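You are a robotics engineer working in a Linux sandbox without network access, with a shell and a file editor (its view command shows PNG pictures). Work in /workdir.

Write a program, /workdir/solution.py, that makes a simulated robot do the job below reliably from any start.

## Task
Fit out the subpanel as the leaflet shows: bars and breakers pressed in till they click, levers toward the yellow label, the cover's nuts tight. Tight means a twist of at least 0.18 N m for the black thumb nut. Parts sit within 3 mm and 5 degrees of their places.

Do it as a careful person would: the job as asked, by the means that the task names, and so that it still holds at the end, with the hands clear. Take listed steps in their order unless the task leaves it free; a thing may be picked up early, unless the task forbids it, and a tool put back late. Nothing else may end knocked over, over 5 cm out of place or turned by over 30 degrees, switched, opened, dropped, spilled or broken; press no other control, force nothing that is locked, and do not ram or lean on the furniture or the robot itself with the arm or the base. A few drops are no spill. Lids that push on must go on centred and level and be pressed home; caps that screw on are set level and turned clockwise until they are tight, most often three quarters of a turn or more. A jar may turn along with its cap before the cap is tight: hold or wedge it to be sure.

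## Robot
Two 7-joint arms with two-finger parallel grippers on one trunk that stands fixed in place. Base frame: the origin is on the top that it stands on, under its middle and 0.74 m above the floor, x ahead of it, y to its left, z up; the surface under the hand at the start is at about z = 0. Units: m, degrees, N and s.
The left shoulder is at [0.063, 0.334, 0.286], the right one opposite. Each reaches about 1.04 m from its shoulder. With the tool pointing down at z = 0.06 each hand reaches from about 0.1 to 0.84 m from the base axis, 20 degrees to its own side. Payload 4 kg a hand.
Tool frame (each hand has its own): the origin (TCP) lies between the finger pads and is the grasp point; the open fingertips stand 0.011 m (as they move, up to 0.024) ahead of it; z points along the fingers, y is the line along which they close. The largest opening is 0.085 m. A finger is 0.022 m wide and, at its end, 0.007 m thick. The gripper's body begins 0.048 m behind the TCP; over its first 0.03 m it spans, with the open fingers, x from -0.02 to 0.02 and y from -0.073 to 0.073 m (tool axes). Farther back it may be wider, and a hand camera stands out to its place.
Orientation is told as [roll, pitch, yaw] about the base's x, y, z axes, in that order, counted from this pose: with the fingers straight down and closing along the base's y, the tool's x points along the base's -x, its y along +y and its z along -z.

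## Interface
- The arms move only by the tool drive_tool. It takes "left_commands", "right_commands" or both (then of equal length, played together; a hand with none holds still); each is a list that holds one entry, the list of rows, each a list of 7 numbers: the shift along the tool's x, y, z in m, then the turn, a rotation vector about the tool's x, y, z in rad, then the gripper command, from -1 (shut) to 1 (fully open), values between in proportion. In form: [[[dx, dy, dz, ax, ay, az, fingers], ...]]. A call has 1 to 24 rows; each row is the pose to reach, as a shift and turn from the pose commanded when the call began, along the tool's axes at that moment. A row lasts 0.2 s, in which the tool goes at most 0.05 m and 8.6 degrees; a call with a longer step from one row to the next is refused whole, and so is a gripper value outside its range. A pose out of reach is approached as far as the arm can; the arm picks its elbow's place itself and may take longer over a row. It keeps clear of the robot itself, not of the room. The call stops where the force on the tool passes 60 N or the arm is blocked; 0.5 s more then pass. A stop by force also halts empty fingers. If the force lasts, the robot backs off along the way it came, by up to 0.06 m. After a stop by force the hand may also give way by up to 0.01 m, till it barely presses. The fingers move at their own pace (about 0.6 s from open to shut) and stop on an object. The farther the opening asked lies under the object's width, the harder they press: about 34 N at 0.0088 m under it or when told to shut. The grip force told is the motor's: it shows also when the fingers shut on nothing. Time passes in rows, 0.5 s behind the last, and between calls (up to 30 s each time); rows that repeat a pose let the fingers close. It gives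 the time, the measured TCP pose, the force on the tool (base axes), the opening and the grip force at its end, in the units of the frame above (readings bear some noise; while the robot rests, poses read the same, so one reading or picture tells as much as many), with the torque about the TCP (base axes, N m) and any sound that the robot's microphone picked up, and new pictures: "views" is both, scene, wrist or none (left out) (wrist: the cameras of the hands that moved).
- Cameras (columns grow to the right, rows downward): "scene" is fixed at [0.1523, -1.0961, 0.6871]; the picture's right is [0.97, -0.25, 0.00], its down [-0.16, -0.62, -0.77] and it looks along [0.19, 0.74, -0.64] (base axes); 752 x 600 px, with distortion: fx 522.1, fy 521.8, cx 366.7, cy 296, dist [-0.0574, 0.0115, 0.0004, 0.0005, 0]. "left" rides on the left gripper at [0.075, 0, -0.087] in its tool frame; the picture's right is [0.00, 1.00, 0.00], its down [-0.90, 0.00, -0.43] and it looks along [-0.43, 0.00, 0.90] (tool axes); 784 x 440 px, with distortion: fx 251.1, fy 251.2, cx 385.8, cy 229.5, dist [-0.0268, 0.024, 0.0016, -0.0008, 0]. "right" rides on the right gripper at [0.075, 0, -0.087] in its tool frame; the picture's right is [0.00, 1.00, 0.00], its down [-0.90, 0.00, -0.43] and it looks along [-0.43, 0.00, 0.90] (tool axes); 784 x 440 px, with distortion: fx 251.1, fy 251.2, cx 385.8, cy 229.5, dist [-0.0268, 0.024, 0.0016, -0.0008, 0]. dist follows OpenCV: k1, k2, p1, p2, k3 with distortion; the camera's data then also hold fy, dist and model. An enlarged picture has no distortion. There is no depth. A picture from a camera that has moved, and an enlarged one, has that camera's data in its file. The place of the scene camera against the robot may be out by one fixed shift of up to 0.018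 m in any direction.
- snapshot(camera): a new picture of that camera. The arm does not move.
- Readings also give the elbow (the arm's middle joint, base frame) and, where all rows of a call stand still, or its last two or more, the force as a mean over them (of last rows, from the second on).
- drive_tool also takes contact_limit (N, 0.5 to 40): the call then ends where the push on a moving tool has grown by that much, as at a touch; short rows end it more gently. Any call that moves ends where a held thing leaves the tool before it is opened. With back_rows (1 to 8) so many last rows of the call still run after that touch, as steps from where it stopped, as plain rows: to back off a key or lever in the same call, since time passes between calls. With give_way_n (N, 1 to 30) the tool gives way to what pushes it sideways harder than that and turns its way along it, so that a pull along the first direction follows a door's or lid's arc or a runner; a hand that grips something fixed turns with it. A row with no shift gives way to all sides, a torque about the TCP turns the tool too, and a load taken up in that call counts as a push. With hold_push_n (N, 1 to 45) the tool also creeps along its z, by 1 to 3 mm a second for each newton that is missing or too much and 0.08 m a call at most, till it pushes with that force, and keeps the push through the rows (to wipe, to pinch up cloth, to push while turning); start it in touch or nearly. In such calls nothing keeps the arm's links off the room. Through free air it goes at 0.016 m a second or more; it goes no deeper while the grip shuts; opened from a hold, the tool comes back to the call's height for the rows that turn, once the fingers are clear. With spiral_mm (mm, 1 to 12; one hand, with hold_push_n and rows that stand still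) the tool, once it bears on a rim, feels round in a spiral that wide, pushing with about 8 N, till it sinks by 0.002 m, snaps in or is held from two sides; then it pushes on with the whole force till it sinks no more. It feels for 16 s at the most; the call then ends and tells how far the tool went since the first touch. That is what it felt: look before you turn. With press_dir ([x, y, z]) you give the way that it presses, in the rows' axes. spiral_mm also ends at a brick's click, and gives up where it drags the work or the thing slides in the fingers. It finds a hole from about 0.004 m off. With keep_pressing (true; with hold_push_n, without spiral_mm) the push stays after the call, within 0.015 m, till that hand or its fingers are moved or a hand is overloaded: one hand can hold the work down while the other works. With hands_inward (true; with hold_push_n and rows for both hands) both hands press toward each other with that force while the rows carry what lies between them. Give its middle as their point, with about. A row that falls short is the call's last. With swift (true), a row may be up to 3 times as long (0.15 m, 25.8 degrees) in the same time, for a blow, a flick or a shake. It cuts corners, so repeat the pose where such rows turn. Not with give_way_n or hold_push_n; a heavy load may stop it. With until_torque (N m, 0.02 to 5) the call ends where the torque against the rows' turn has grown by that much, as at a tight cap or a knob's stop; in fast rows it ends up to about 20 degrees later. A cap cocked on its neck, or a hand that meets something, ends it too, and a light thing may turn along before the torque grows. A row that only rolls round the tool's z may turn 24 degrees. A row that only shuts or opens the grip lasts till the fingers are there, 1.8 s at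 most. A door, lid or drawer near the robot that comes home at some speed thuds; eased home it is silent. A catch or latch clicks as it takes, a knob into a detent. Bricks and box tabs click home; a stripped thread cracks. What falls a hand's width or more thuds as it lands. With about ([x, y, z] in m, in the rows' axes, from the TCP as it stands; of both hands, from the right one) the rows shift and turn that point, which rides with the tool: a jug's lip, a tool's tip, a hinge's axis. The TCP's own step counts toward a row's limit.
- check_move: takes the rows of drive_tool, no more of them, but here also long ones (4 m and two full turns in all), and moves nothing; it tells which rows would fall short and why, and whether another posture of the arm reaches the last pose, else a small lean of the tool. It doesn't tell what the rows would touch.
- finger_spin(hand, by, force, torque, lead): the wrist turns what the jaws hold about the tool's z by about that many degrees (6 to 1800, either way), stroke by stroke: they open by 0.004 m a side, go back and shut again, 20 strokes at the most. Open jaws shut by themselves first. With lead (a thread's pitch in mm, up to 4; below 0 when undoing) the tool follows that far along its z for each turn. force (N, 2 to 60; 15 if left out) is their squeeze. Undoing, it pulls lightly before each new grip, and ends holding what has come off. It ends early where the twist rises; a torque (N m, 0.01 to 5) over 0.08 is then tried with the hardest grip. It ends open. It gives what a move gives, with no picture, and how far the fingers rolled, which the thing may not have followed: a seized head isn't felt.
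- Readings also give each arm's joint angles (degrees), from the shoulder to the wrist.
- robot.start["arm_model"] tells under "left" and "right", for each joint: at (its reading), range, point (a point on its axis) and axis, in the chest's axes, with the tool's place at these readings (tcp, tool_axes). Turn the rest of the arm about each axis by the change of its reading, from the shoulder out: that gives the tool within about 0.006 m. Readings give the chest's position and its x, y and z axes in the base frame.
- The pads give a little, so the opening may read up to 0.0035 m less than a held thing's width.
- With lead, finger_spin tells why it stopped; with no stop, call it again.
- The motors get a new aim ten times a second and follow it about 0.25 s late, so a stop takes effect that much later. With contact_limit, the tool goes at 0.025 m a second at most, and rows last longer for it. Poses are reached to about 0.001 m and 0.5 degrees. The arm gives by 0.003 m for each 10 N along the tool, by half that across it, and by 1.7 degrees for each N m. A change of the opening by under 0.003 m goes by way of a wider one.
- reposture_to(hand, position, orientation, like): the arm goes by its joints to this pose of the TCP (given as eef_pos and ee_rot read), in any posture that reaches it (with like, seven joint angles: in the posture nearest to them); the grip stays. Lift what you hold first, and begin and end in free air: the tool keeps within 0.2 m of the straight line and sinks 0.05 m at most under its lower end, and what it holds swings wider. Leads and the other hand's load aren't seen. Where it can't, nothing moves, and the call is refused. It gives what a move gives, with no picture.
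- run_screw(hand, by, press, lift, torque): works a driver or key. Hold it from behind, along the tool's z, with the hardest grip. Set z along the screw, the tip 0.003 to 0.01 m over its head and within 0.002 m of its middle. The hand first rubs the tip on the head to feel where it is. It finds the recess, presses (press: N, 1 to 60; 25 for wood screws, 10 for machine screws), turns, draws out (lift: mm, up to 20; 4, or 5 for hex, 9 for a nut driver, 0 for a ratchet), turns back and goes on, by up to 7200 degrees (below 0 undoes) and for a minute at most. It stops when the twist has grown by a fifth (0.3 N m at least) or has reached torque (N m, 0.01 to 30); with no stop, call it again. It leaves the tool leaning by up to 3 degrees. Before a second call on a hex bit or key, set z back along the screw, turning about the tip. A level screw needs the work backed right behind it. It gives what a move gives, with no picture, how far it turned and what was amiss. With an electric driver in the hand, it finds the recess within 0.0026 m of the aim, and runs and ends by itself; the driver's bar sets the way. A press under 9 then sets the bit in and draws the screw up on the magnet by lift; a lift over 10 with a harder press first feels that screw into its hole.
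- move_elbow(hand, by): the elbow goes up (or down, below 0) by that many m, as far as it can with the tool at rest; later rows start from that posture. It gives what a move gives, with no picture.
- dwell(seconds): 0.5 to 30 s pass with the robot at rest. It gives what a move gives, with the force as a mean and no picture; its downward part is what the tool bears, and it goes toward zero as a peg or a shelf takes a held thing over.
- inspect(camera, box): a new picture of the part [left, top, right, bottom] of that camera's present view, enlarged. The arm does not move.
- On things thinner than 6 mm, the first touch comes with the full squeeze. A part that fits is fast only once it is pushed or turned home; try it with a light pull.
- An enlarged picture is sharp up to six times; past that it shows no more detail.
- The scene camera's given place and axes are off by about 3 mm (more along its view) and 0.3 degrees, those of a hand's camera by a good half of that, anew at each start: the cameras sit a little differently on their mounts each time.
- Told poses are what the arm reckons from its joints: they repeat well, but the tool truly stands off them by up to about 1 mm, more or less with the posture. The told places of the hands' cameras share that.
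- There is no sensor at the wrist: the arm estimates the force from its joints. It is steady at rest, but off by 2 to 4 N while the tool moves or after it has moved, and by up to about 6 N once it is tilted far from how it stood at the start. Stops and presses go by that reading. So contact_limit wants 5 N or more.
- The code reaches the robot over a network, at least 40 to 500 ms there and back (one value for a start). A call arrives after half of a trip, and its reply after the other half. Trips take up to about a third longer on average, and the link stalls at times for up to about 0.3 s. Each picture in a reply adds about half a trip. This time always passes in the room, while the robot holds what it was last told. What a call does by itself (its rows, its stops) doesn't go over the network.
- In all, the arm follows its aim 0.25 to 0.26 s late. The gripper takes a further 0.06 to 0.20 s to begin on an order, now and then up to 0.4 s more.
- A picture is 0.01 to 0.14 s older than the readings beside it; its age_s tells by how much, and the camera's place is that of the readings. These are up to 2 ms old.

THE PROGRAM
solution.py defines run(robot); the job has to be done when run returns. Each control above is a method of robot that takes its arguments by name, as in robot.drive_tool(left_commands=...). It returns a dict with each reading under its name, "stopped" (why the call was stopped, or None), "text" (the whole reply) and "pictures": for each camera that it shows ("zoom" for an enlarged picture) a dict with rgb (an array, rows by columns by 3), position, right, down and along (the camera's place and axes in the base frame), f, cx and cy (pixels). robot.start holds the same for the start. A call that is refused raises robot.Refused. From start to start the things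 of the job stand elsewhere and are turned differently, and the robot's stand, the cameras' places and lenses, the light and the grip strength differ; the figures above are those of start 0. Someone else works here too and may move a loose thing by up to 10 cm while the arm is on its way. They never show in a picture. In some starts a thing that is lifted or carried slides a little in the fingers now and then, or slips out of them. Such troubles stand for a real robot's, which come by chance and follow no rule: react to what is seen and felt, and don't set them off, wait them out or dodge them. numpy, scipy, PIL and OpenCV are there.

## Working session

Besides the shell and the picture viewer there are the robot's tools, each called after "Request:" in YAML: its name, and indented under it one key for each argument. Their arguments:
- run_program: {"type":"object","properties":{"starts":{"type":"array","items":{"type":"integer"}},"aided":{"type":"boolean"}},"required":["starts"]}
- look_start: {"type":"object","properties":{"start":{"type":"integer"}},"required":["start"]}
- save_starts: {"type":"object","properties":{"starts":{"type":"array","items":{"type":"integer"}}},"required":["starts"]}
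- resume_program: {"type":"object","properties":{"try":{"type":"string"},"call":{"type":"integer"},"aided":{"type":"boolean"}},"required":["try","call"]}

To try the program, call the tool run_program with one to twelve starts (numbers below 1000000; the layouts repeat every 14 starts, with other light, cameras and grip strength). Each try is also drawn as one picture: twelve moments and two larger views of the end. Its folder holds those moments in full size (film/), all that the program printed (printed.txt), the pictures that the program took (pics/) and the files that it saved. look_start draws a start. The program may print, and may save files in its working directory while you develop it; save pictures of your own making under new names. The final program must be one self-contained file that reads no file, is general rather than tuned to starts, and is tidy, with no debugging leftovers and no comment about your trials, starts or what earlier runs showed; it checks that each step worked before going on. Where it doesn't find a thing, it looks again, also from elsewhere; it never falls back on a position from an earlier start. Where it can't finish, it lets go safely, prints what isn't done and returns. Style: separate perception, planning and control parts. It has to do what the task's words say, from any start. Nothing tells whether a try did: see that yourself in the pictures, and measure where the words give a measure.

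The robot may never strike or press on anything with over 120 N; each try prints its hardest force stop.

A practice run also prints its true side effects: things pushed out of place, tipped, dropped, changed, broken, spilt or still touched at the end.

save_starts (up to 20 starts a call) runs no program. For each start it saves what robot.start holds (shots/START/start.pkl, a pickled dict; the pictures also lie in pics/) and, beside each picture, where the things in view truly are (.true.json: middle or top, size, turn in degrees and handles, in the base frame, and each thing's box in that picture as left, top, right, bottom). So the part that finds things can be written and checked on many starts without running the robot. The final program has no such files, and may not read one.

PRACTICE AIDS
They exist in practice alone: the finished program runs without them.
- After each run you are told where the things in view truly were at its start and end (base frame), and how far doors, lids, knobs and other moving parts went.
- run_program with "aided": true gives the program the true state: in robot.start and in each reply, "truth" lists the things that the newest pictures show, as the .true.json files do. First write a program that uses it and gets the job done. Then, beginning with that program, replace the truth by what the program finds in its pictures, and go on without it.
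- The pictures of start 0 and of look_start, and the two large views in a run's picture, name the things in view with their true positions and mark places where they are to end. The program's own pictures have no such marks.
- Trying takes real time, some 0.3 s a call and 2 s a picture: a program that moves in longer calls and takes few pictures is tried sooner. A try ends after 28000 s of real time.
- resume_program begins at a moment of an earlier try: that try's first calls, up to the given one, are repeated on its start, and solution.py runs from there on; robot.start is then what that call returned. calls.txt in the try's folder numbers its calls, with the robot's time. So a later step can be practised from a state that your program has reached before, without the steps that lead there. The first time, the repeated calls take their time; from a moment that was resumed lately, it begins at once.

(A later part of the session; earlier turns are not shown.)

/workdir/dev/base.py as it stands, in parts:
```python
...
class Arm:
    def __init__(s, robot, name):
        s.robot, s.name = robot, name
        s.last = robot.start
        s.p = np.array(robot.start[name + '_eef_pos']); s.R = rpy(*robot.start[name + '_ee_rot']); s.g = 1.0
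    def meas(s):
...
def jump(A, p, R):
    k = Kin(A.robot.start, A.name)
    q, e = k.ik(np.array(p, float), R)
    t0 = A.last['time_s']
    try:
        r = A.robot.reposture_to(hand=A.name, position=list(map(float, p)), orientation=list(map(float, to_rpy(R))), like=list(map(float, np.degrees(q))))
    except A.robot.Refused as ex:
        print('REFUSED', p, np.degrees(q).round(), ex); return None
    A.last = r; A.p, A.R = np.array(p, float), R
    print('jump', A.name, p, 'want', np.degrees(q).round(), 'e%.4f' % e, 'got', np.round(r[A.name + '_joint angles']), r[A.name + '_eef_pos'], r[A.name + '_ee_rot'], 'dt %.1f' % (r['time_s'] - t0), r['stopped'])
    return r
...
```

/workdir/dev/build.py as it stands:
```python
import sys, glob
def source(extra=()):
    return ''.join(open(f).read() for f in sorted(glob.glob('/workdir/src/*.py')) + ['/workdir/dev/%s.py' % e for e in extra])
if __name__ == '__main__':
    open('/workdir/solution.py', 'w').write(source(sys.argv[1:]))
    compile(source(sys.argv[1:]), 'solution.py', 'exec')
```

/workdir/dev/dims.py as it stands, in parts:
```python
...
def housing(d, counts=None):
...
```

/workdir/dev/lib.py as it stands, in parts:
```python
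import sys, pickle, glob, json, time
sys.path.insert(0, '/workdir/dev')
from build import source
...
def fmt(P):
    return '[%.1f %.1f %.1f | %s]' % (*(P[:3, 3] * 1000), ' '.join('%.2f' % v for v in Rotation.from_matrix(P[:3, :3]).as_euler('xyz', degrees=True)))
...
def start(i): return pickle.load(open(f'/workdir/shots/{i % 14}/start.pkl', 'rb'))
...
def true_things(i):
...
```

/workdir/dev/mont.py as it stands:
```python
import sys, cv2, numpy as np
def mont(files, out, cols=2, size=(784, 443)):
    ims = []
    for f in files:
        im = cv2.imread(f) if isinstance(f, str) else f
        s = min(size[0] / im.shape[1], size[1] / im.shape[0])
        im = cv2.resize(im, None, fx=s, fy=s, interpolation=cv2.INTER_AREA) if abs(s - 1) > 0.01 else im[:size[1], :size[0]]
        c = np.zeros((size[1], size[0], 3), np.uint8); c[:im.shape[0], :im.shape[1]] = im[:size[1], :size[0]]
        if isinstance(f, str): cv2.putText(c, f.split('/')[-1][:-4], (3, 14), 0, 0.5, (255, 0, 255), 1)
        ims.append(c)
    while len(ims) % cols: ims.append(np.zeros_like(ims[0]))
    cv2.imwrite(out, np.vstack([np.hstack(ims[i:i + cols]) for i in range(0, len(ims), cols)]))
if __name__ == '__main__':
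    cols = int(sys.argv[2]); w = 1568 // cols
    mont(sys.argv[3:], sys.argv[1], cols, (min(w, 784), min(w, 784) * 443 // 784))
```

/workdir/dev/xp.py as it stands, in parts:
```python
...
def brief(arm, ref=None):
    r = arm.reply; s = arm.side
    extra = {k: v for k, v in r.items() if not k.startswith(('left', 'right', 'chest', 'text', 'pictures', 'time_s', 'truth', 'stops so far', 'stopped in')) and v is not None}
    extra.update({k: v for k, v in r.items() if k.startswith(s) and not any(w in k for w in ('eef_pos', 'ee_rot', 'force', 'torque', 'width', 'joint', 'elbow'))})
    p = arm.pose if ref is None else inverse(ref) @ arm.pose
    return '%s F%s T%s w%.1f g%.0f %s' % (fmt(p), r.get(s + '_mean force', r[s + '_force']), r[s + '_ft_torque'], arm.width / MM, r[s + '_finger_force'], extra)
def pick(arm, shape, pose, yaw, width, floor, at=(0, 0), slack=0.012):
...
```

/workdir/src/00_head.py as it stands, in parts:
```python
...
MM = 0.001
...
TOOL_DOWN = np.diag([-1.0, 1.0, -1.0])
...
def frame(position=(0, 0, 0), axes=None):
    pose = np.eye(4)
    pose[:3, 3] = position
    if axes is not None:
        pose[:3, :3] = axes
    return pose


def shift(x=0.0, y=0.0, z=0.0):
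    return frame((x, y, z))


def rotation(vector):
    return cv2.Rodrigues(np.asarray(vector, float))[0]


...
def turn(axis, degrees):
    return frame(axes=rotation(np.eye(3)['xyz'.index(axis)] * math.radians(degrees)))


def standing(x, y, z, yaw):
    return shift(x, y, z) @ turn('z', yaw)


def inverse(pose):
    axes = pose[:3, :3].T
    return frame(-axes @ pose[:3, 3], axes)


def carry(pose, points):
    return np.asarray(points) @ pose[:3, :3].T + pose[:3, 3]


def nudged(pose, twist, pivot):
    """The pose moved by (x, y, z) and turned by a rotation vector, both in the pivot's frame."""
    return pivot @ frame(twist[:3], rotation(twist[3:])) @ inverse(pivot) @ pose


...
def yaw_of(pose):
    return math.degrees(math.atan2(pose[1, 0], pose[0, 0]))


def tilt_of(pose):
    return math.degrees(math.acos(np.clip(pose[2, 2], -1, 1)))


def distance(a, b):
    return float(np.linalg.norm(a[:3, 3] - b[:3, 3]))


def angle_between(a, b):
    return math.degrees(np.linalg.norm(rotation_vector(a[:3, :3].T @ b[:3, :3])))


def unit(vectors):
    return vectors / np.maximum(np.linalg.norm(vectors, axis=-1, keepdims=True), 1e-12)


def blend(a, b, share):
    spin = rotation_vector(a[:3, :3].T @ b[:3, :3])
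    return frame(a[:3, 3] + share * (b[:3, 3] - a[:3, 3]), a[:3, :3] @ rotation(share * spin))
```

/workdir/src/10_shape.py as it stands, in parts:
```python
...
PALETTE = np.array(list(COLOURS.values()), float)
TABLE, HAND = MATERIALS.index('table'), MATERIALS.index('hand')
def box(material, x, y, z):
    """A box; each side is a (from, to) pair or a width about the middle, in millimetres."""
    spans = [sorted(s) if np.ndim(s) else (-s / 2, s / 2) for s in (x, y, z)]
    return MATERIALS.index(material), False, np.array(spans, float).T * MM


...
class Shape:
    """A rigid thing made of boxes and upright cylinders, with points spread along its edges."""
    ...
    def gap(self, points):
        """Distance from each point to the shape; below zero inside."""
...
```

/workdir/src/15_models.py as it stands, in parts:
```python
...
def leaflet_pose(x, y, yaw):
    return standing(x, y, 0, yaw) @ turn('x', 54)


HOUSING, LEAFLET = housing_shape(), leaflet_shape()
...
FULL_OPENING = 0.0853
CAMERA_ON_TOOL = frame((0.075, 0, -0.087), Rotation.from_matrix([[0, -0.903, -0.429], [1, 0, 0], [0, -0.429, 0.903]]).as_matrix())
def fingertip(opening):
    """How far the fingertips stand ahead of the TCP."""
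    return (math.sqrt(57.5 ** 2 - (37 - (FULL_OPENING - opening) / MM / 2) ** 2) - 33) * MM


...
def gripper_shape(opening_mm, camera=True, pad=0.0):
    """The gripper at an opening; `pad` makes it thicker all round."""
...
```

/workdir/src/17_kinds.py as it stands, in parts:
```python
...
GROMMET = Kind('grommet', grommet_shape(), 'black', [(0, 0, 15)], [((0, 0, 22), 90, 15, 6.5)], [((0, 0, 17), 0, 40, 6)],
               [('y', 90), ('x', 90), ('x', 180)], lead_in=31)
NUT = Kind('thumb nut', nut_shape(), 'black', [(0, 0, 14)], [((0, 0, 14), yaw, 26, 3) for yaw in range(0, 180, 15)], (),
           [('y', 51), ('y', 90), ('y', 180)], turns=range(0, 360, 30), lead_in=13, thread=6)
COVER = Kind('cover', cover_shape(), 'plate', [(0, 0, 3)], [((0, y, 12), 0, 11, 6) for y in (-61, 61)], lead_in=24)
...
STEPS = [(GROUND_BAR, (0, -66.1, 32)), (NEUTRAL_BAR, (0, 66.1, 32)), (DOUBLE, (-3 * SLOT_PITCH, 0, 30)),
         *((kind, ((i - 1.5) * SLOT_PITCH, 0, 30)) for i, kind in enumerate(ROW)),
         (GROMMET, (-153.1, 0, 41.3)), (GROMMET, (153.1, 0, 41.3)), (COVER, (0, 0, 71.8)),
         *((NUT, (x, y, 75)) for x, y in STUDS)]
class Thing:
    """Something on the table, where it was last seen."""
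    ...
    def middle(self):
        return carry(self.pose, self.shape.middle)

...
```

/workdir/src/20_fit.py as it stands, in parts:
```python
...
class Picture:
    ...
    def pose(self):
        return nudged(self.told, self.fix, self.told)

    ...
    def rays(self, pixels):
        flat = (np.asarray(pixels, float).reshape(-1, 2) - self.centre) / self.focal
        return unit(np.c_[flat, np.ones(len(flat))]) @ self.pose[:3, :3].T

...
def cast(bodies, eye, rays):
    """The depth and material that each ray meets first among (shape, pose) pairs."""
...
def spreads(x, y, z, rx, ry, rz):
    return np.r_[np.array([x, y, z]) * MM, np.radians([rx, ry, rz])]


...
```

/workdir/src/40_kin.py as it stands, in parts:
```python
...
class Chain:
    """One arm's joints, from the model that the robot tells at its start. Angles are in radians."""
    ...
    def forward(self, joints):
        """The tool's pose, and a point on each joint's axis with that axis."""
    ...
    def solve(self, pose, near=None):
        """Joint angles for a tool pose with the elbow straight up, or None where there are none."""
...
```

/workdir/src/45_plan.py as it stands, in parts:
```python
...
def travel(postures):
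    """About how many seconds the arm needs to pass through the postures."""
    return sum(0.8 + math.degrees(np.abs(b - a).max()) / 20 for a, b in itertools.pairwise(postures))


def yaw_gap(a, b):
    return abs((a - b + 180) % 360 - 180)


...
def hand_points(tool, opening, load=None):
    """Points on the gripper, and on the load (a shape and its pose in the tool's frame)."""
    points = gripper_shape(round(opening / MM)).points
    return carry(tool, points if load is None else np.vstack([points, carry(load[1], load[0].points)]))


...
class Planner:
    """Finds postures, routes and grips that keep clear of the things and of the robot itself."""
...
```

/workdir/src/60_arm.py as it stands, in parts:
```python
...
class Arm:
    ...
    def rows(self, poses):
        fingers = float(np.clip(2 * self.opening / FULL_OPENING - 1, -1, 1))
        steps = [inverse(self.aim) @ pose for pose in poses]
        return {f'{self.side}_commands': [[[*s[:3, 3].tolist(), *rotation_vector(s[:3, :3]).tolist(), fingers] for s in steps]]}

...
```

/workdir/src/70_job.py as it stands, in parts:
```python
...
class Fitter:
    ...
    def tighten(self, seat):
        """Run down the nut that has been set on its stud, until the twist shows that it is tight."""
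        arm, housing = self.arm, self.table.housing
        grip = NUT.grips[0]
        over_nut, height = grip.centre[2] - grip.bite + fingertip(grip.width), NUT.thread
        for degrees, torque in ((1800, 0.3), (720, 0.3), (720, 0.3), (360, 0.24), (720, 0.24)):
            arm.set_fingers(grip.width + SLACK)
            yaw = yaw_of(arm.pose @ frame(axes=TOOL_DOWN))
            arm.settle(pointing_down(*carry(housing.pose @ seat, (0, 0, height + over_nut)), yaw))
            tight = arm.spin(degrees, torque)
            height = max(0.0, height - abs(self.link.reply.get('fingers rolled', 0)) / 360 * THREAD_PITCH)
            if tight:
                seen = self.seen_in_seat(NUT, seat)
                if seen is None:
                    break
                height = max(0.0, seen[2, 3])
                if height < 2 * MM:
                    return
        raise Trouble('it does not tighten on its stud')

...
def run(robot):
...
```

```bash
cd /workdir; cat > dev/mock.py <<'E'
import sys; sys.path.insert(0, '/workdir/dev')
from lib import *
LEAF = {0:(0.672,-0.202,-86),1:(0.681,0.111,-90),2:(0.674,0.192,-86),3:(0.59,0.168,-89),4:(0.639,-0.199,-92),5:(0.628,0.198,-88),6:(0.689,0.152,-91),7:(0.659,0.124,-82),8:(0.682,0.103,-92),9:(0.681,0.172,-92),10:(0.666,-0.181,-92),11:(0.673,0.124,-86),12:(0.675,0.117,-90),13:(0.649,0.04,-88)}
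SPAN = {0:(-0.87,0.38),10:(-0.87,0.38),4:(-0.81,0.44),3:(-0.41,0.84),5:(-0.41,0.84),13:(-0.56,0.68)}
class Refused(Exception): pass
class Mock:
    Refused = Refused
    def __init__(self, i, seed=0, trouble=0.0):
        self.rng = np.random.default_rng(seed); self.trouble = trouble
        self.start = start(i); self.t = 0; self.n = 0; self.pics = 0; self.heard = None; self.issues = []
        self.housing, self.parts = true_things(i)
        if i == 5: self.parts.append(Thing(GROMMET.shape, standing(0.093, 0.249, 0, 30), GROMMET))
        if i == 10 and sum(p.kind is NUT for p in self.parts) < 2: self.parts.append(Thing(NUT.shape, standing(0.155, 0.088, 0, 0), NUT))
        x, y, yaw = LEAF[i]; p = leaflet_pose(0, 0, yaw); m = carry(p, LEAFLET.middle)
        self.leaflet = Thing(LEAFLET, leaflet_pose(x - m[0], y - m[1], yaw)); self.span = SPAN.get(i, (-0.46, 0.78))
        self.label = Thing(Shape([box('yellow', 100, (-97.4, -97.1), (33, 61))]), self.housing.pose)
        cover = [p for p in self.parts if p.kind is COVER][0]
        self.tray = Thing(Shape([box('board', 330, 250, (-4, -0.2))]), cover.pose.copy())
        self.chain = {s: Chain(self.start, s) for s in ('left', 'right')}
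        self.q = {s: np.radians(self.start[s + '_joint angles']) for s in self.chain}
        self.tool = {s: self.chain[s].forward(self.q[s])[0] for s in self.chain}
        self.w = {s: FULL_OPENING for s in self.chain}; self.held = {s: None for s in self.chain}
        self.err = {s: self.rng.normal(size=6) * spreads(1.2, 1.2, 1.8, .15, .15, .15) for s in self.chain}
        self.seated = []; self.done = {}
    def note(self, s):
        if s not in self.issues: self.issues.append(s); print('   !! t=%.0f' % self.t, s)
    def reply(self, stopped=None, **extra):
        r = dict(stopped=stopped, time_s=self.t, text='', **extra); self.n += 1
        if self.heard: r['heard'] = self.heard; self.heard = None
        for s, T in self.tool.items():
            r.update({s + '_eef_pos': T[:3, 3].round(4).tolist(), s + '_ee_rot': Rotation.from_matrix(T[:3, :3] @ TOOL_DOWN).as_euler('xyz', degrees=True).round(1).tolist(),
                      s + '_gripper_width': self.w[s], s + '_joint angles': np.degrees(self.q[s]).tolist(), s + '_force': [0, 0, 0], s + '_ft_torque': [0, 0, 0], s + '_finger_force': 0})
        return r
    def things(self): return [self.housing, self.leaflet, self.tray, *self.parts]
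    def seat_of(self, part):
        for k, o in STEPS:
            d = inverse(self.housing.pose @ frame(np.array(o) * MM)) @ part.pose
            if k is part.kind and np.linalg.norm(d[:2, 3]) < 1.2 * MM and tilt_of(d) < 3 and min(yaw_gap(yaw_of(d), t) for t in k.turns) < (16 if k is NUT else 1.5): return d
    def touch(self, s):
        pts = hand_points(self.tool[s], self.w[s]); h = self.held[s]
        def hit(pts, skip, depth):
            if pts[:, 2].min() < -depth: return 'table'
            for t in self.things():
                if t in skip or np.linalg.norm(t.middle - self.tool[s][:3, 3]) > t.shape.radius + 0.25: continue
                loc = carry(inverse(t.pose), pts); loc = loc[(np.abs(loc - t.shape.middle) < t.shape.size / 2).all(1)]
                if len(loc) and t.shape.gap(loc).min() < -depth: return t.kind.name if t.kind else 'housing' if t is self.housing else 'leaflet/tray'
        r = hit(pts, [h[0]] if h else [], 0.8 * MM)
        if r: return 'hand on ' + r
        if h:
            d = self.seat_of(h[0])
            if d is not None:
                if d[2, 3] < h[0].kind.thread + 1 * MM and h[0].kind.clicks and h[0] not in self.seated: self.heard = 'snap'; self.seated.append(h[0])
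                return 'seat' if d[2, 3] < h[0].kind.thread else None
            r = hit(carry(h[0].pose, h[0].shape.points), [h[0]], 0.3 * MM)
            return r and 'part on ' + r
    def put(self, s, T):
        self.tool[s] = T
        if self.held[s]: self.held[s][0].pose = T @ self.held[s][1]
    def drop(self, s):
        part = self.held[s][0]; self.held[s] = None
        if self.seat_of(part) is not None and self.seat_of(part)[2, 3] < 8 * MM: self.done[part] = self.t; return
        low = part.level
        if low > 0.008 or min(abs(tilt_of(part.pose) - tilt_of(r)) for r in part.kind.rests) > 8:
            self.note('dropped %s from %.3f' % (part.kind.name, low))
            for k in range(500):
                part.pose = standing(*(part.middle[:2] * (k == 0) + (k > 0) * self.tool[s][:2, 3] + self.rng.normal(size=2) * (0.02 + k * 0.0005)), 0, self.rng.uniform(0, 360)) @ part.kind.rests[self.rng.integers(len(part.kind.rests))]
                pts = carry(part.pose, part.shape.points)
                if 0.18 < part.middle[0] < 0.5 and all(t is part or t.shape.gap(carry(inverse(t.pose), pts)).min() > 0.01 for t in self.things()): break
            print('      lies at', fmt(part.pose))
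    def fingers(self, s, w):
        if self.held[s]:
            if w > self.w[s] + 1 * MM: self.drop(s)
            else: return
        if w < self.w[s]:
            T = self.tool[s]
            for p in self.parts:
                g = np.stack(np.meshgrid(np.arange(-11, 11.1, 2), np.arange(-43, 43, 0.25), np.arange(-12, 0.1, 2), indexing='ij'), -1).reshape(-1, 3) * MM
                if np.linalg.norm(p.middle - T[:3, 3]) > 0.1: continue
                g = g[np.abs(g[:, 1]) < self.w[s] / 2] + [0, 0, fingertip(min(self.w[s], 0.05)) - 0.7 * MM]
                y = g[p.shape.gap(carry(inverse(p.pose) @ T, g)) < 0, 1]
                if len(y) and y.max() - y.min() > w:
                    hold = shift(y=-(y.max() + y.min()) / 2) @ inverse(T) @ p.pose
                    self.held[s] = (p, hold); self.w[s] = y.max() - y.min(); self.put(s, T); return
        self.w[s] = w
    def drive_tool(self, views, left_commands=None, right_commands=None, contact_limit=None):
        s = 'left' if left_commands else 'right'; rows = (left_commands or right_commands)[0]; assert 1 <= len(rows) <= 24
        T0 = self.tool[s]; self.t += 0.8
        self.fingers(s, (rows[0][6] + 1) / 2 * FULL_OPENING)
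        for r in rows:
            T = T0 @ frame(r[:3], rotation(r[3:6])); A = self.tool[s]
            if distance(A, T) > 0.05 or angle_between(A, T) > 8.6: raise Refused('step too long')
            self.t += max(0.2, distance(A, T) / 0.025 if contact_limit else 0)
            for u in np.linspace(0, 1, 2 + int(distance(A, T) / (0.0005 if contact_limit and distance(A, T) < 0.002 else 0.003)))[1:]:
                B = self.tool[s]; self.put(s, blend(A, T, u)); c = self.touch(s) if self.tool[s][2, 3] <= B[2, 3] + 1e-5 and distance(A, T) > 1e-5 else None
                if c:
                    if c not in ('seat', 'part on table') or not contact_limit: self.note('%s (limit %s)' % (c, contact_limit))
                    self.put(s, B); return self.reply('force')
            q = self.chain[s].solve(T, self.q[s])
            if q is None: self.note('no ik in drive')
            else: self.q[s] = q
        return self.reply()
    def reposture_to(self, hand, position, orientation, like):
        a, b = self.q[hand], np.radians(like); self.t += travel([a, b]); slip = self.held[hand] and self.rng.random() < self.trouble and self.held[hand][0].kind is not COVER
        if self.held[hand] and self.rng.random() < self.trouble:
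            p, h = self.held[hand]; tw = self.rng.normal(size=6) * spreads(2, 0, 2, 0, 3, 0); self.held[hand] = p, frame(tw[:3], rotation(tw[3:])) @ h; self.note('slid %s' % fmt(frame(tw[:3], rotation(tw[3:]))))
        for u in np.linspace(0, 1, 8):
            self.q[hand] = a + u * (b - a); self.put(hand, self.chain[hand].forward(self.q[hand])[0])
            c = self.touch(hand)
            if c: self.note('reposture: ' + c)
            if slip and u > 0.1: self.drop(hand); self.w[hand] = 0; return self.reply('it left the tool')
        if not self.held[hand] and self.tool[hand][2, 3] < 0.2 and self.rng.random() < self.trouble:
            p = min(self.parts, key=lambda p: np.linalg.norm(p.middle - self.tool[hand][:3, 3]))
            old = p.pose
            for k in range(30 if p not in self.done and p.kind is not COVER else 0):
                p.pose = shift(*self.rng.uniform(-0.07, 0.07, 2)) @ old @ turn('z', self.rng.uniform(-40, 40) * (tilt_of(old) < 5)); pts = carry(p.pose, p.shape.points)
                if p.middle[0] > 0.14 and all(t is p or t.shape.gap(carry(inverse(t.pose), pts)).min() > 0.012 for t in self.things()): self.note('moved %s to %s' % (p.kind.name, fmt(p.pose))); break
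                p.pose = old
        return self.reply()
    def finger_spin(self, hand, by, force, torque, lead):
        nut = min(self.parts, key=lambda p: np.linalg.norm(p.middle - self.tool[hand][:3, 3])); d = self.seat_of(nut)
        turns = min(by / 360, d[2, 3] / MM); self.t += 28 * turns + 5
        off = np.linalg.norm((nut.pose - self.tool[hand])[:2, 3])
        if off > 0.001: self.note('spin off centre %.1f' % (off / MM))
        nut.pose = shift(z=-turns * MM) @ nut.pose; self.tool[hand] = shift(z=-turns * MM) @ self.tool[hand]
        return self.reply('the twist at the wrist rose to the torque asked for' if turns < by / 360 else None, **{'fingers rolled': turns * 360})
    def inspect(self, camera, box):
        self.pics += 1; self.t += 0.15
        z = 784 / (box[2] - box[0]); f = 251.1 * z; c = (np.array([385.8, 229.5]) - box[:2]) * z
        told = self.tool[camera] @ CAMERA_ON_TOOL; cam = nudged(told, self.err[camera], told)
        u, v = np.meshgrid(np.arange(784), np.arange(440)); rays = unit(np.stack([(u - c[0]) / f, (v - c[1]) / f, 1 + 0 * u], -1).reshape(-1, 3)) @ cam[:3, :3].T
        bodies = [(t.shape, t.pose) for t in self.things() + [self.label]] + [(gripper_shape(round(self.w[camera] / MM), camera=False), self.tool[camera])]
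        eye = cam[:3, 3]
        def mat(r): return np.concatenate([cast(bodies, eye, r[k:k + 20000])[1] for k in range(0, len(r), 20000)])
        R = rays.reshape(440, 784, 3); m = mat(R[1::3, 1::3].reshape(-1, 3)).reshape(147, 261).astype(np.uint8)
        edge = cv2.morphologyEx(m, cv2.MORPH_GRADIENT, np.ones((3, 3), np.uint8)) > 0
        up = lambda a: np.pad(a.repeat(3, 0).repeat(3, 1), ((0, 0), (0, 1)), 'edge')[:440]
        m, edge = up(m), up(edge); m[edge] = mat(R[edge])
        im = PALETTE[m.ravel()]; g = eye + rays * (eye[2] / np.maximum(-rays[:, 2], 1e-3))[:, None]
        im[(m.ravel() == TABLE) & ((g[:, 1] < self.span[0]) | (g[:, 1] > self.span[1]) | (g[:, 0] > 0.75))] = (90, 70, 55)
        im = cv2.GaussianBlur(im.reshape(440, 784, 3), (0, 0), 0.8) + self.rng.normal(size=(440, 784, 1)) * 2
        self.last = np.clip(im, 0, 255).astype(np.uint8)
        return self.reply(pictures={'zoom': dict(rgb=self.last, position=told[:3, 3], right=told[:3, 0], down=told[:3, 1], along=told[:3, 2], f=f, cx=c[0], cy=c[1])})
if __name__ == '__main__':
    _tr = Planner.transfer
    def tr(self, kind, seat):
        t0 = time.time(); t = _tr(self, kind, seat)
        print('  %4.0f' % m.t, kind.name, t and (t.arm.side, 'seat' if t.place is None else 'relay ' + fmt(t.place), 'hold %.0f cost %.0f' % (t.hold.cost, t.cost)), '%.1fs' % (time.time() - t0), flush=True)
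        return t
    Planner.transfer = tr
    for a in sys.argv[2:]:
        t0 = time.time(); print('layout', a, flush=True); m = Mock(int(a) % 14, int(a), float(sys.argv[1])); run(m)
        print('== layout', a, 'done', len(m.done), 'sim %.0f calls %d pics %d real %.0f' % (m.t, m.n, m.pics, time.time() - t0), m.issues, flush=True)
E
OMP_NUM_THREADS=1 timeout 560 python3 dev/mock.py 0 3
```

```text
layout 3
    41 green bar ('left', 'seat', 'hold 0 cost 19') 0.1s
    66 green bar ('left', 'seat', 'hold 0 cost 12') 0.0s
   111 white bar ('left', 'seat', 'hold 0 cost 8') 0.2s
   149 green breaker ('left', 'seat', 'hold 0 cost 6') 0.2s
   185 red breaker ('left', 'seat', 'hold 0 cost 12') 0.2s
   224 yellow breaker ('left', 'seat', 'hold 0 cost 10') 0.2s
   260 blue breaker ('left', 'seat', 'hold 0 cost 16') 0.2s
   303 red breaker ('left', 'relay [284.0 456.0 0.0 | 0.00 0.00 30.00]', 'hold 4 cost 1') 1.4s
   340 red breaker ('left', 'seat', 'hold 0 cost 12') 0.0s
   378 blue breaker ('left', 'relay [158.0 123.0 0.0 | 0.00 0.00 0.00]', 'hold 4 cost 7') 1.6s
   424 blue breaker ('right', 'seat', 'hold 0 cost 28') 0.0s
   452 blue breaker ('right', 'seat', 'hold 0 cost 11') 0.0s
   490 yellow breaker ('left', 'seat', 'hold 0 cost 24') 0.0s
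   537 grommet ('left', 'seat', 'hold 0 cost 12') 0.1s
   584 grommet ('right', 'relay [158.0 114.0 0.0 | 0.00 0.00 180.00]', 'hold 4 cost 4') 1.3s
   631 grommet ('right', 'seat', 'hold 0 cost 9') 0.0s
   672 cover ('right', 'seat', 'hold 0 cost 8') 0.3sTraceback (most recent call last):
  File "/workdir/dev/mock.py", line 151, in <module>
    t0 = time.time(); print('layout', a, flush=True); m = Mock(int(a) % 14, int(a), float(sys.argv[1])); run(m)
                                                                                                         ~~~^^^
  File "solution", line 1765, in run
  File "solution", line 1739, in do_step
  File "solution", line 1719, in advance
  File "solution", line 1545, in pick
  File "solution", line 1527, in watch
  File "solution", line 908, in refit_resting
  File "solution", line 788, in seen_again
  File "solution", line 778, in judged
  File "solution", line 770, in colour_agreement
KeyError: 'plate'
```

```bash
cd /workdir && ls -la . src dev && wc -l src/*.py && cat dev/build.py && cat dev/rec.py
```

```text
.:
total 124
drwxr-xr-x  8 agent agent  4096 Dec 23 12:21 .
drwxr-xr-x 22 root  root   4096 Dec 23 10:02 ..
drwxr-xr-x  2 agent agent  4096 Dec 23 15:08 dev
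drwxr-xr-x  2 agent agent  4096 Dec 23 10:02 pics
drwxr-xr-x 30 agent agent  4096 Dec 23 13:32 runs
drwxr-xr-x 16 agent agent  4096 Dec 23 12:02 shots
-rw-r--r--  1 agent agent 90634 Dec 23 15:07 solution.py
drwxr-xr-x  2 agent agent  4096 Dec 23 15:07 src
drwxr-xr-x  3 agent agent  4096 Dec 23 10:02 start0

dev:
total 116
drwxr-xr-x 2 agent agent  4096 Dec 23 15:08 .
drwxr-xr-x 8 agent agent  4096 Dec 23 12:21 ..
-rw-r--r-- 1 agent agent  5453 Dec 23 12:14 base.py
-rw-r--r-- 1 agent agent   316 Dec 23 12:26 build.py
-rw-r--r-- 1 agent agent   723 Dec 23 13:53 crops.py
-rw-r--r-- 1 agent agent  4628 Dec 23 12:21 dims.py
-rw-r--r-- 1 agent agent  3743 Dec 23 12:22 dims2.py
-rw-r--r-- 1 agent agent  1657 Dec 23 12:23 dims3.py
-rw-r--r-- 1 agent agent  3225 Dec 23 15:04 lib.py
-rw-r--r-- 1 agent agent 11896 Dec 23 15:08 mock.py
-rw-r--r-- 1 agent agent   901 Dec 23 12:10 mont.py
-rw-r--r-- 1 agent agent  1704 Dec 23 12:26 rec.py
-rw-r--r-- 1 agent agent  1638 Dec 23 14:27 t_find.py
-rw-r--r-- 1 agent agent   175 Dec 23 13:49 tf.sh
-rw-r--r-- 1 agent agent   607 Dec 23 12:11 tri.py
-rw-r--r-- 1 agent agent  1715 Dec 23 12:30 x1.py
-rw-r--r-- 1 agent agent  1182 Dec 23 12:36 x2.py
-rw-r--r-- 1 agent agent  2158 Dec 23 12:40 x3.py
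-rw-r--r-- 1 agent agent  2788 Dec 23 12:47 x4.py
-rw-r--r-- 1 agent agent   648 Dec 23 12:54 x5.py
-rw-r--r-- 1 agent agent  1489 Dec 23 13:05 x6.py
-rw-r--r-- 1 agent agent   666 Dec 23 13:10 x7.py
-rw-r--r-- 1 agent agent  1049 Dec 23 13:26 x_survey.py
-rw-r--r-- 1 agent agent  4446 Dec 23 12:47 xp.py

src:
total 120
drwxr-xr-x 2 agent agent  4096 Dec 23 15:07 .
drwxr-xr-x 8 agent agent  4096 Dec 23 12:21 ..
-rw-r--r-- 1 agent agent  2617 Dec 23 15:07 00_head.py
-rw-r--r-- 1 agent agent  6526 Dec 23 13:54 10_shape.py
-rw-r--r-- 1 agent agent  5119 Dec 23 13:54 15_models.py
-rw-r--r-- 1 agent agent  4617 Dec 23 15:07 17_kinds.py
-rw-r--r-- 1 agent agent 12263 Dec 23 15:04 20_fit.py
-rw-r--r-- 1 agent agent 13725 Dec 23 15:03 30_find.py
-rw-r--r-- 1 agent agent  2609 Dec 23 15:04 35_track.py
-rw-r--r-- 1 agent agent  4110 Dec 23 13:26 40_kin.py
-rw-r--r-- 1 agent agent 14722 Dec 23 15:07 45_plan.py
-rw-r--r-- 1 agent agent  6431 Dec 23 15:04 60_arm.py
-rw-r--r-- 1 agent agent 17895 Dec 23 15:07 70_job.py
  100 src/00_head.py
  112 src/10_shape.py
  107 src/15_models.py
   90 src/17_kinds.py
  225 src/20_fit.py
  245 src/30_find.py
   47 src/35_track.py
   72 src/40_kin.py
  249 src/45_plan.py
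  127 src/60_arm.py
  395 src/70_job.py
 1769 total
import sys, glob
def source(extra=()):
    return ''.join(open(f).read() for f in sorted(glob.glob('/workdir/src/*.py')) + ['/workdir/dev/%s.py' % e for e in extra])
if __name__ == '__main__':
    open('/workdir/solution.py', 'w').write(source(sys.argv[1:]))
    compile(source(sys.argv[1:]), 'solution.py', 'exec')

import pickle, time
_n = [0]
_t = {}
_pic0 = Arm.picture
def _picture(self, window):
    t0 = time.time()
    p = _pic0(self, window)
    _t['pic'] = _t.get('pic', 0) + time.time() - t0
    _n[0] += 1
    p.number = _n[0]
    with open('p%03d.pkl' % _n[0], 'wb') as f:
        pickle.dump(dict(jpg=cv2.imencode('.webp', p.rgb[..., ::-1], [cv2.IMWRITE_WEBP_QUALITY, 96])[1], position=p.told[:3, 3], right=p.told[:3, 0], down=p.told[:3, 1], along=p.told[:3, 2], f=p.focal[0], cx=p.centre[0], cy=p.centre[1], fix=p.fix.copy(), tool=p.tool, width=self.width, side=self.side, time=self.reply['time_s']), f)
    return p
Arm.picture = _picture
_call0 = Arm.call
def _call(self, control, **a):
    t0 = time.time()
    try:
        return _call0(self, control, **a)
    finally:
        _t['call'] = _t.get('call', 0) + time.time() - t0
        _t['n'] = _t.get('n', 0) + 1
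Arm.call = _call
def fmt(P):
    return '[%.1f %.1f %.1f | %s]' % (*(P[:3, 3] * 1000), ' '.join('%.2f' % v for v in Rotation.from_matrix(P[:3, :3]).as_euler('xyz', degrees=True)))
def said(arm):
    keep = [l for l in arm.reply['text'].split('\n') if not l.startswith(('left' if arm.side == 'right' else 'right', 'chest')) and 'elbow' not in l and 'joints allow' not in l]
    return ' ; '.join(keep).replace(arm.side + '_', '')
def jpath(arm, target, n=16):
    q0 = arm.joints; q1 = arm.chain.solve(target)
    ps = [arm.chain.forward(q0 + (q1 - q0) * s)[0] for s in np.linspace(0, 1, n + 1)[1:-1]]
    ok = arm.move(*ps, target, rest=1)
    print('  go', arm.side, np.degrees(q1).round(), np.degrees(arm.joints).round(), arm.stopped, arm.reply['time_s'])
def down(x, y, z, yaw): return standing(x, y, z, yaw) @ frame(axes=TOOL_DOWN)
```

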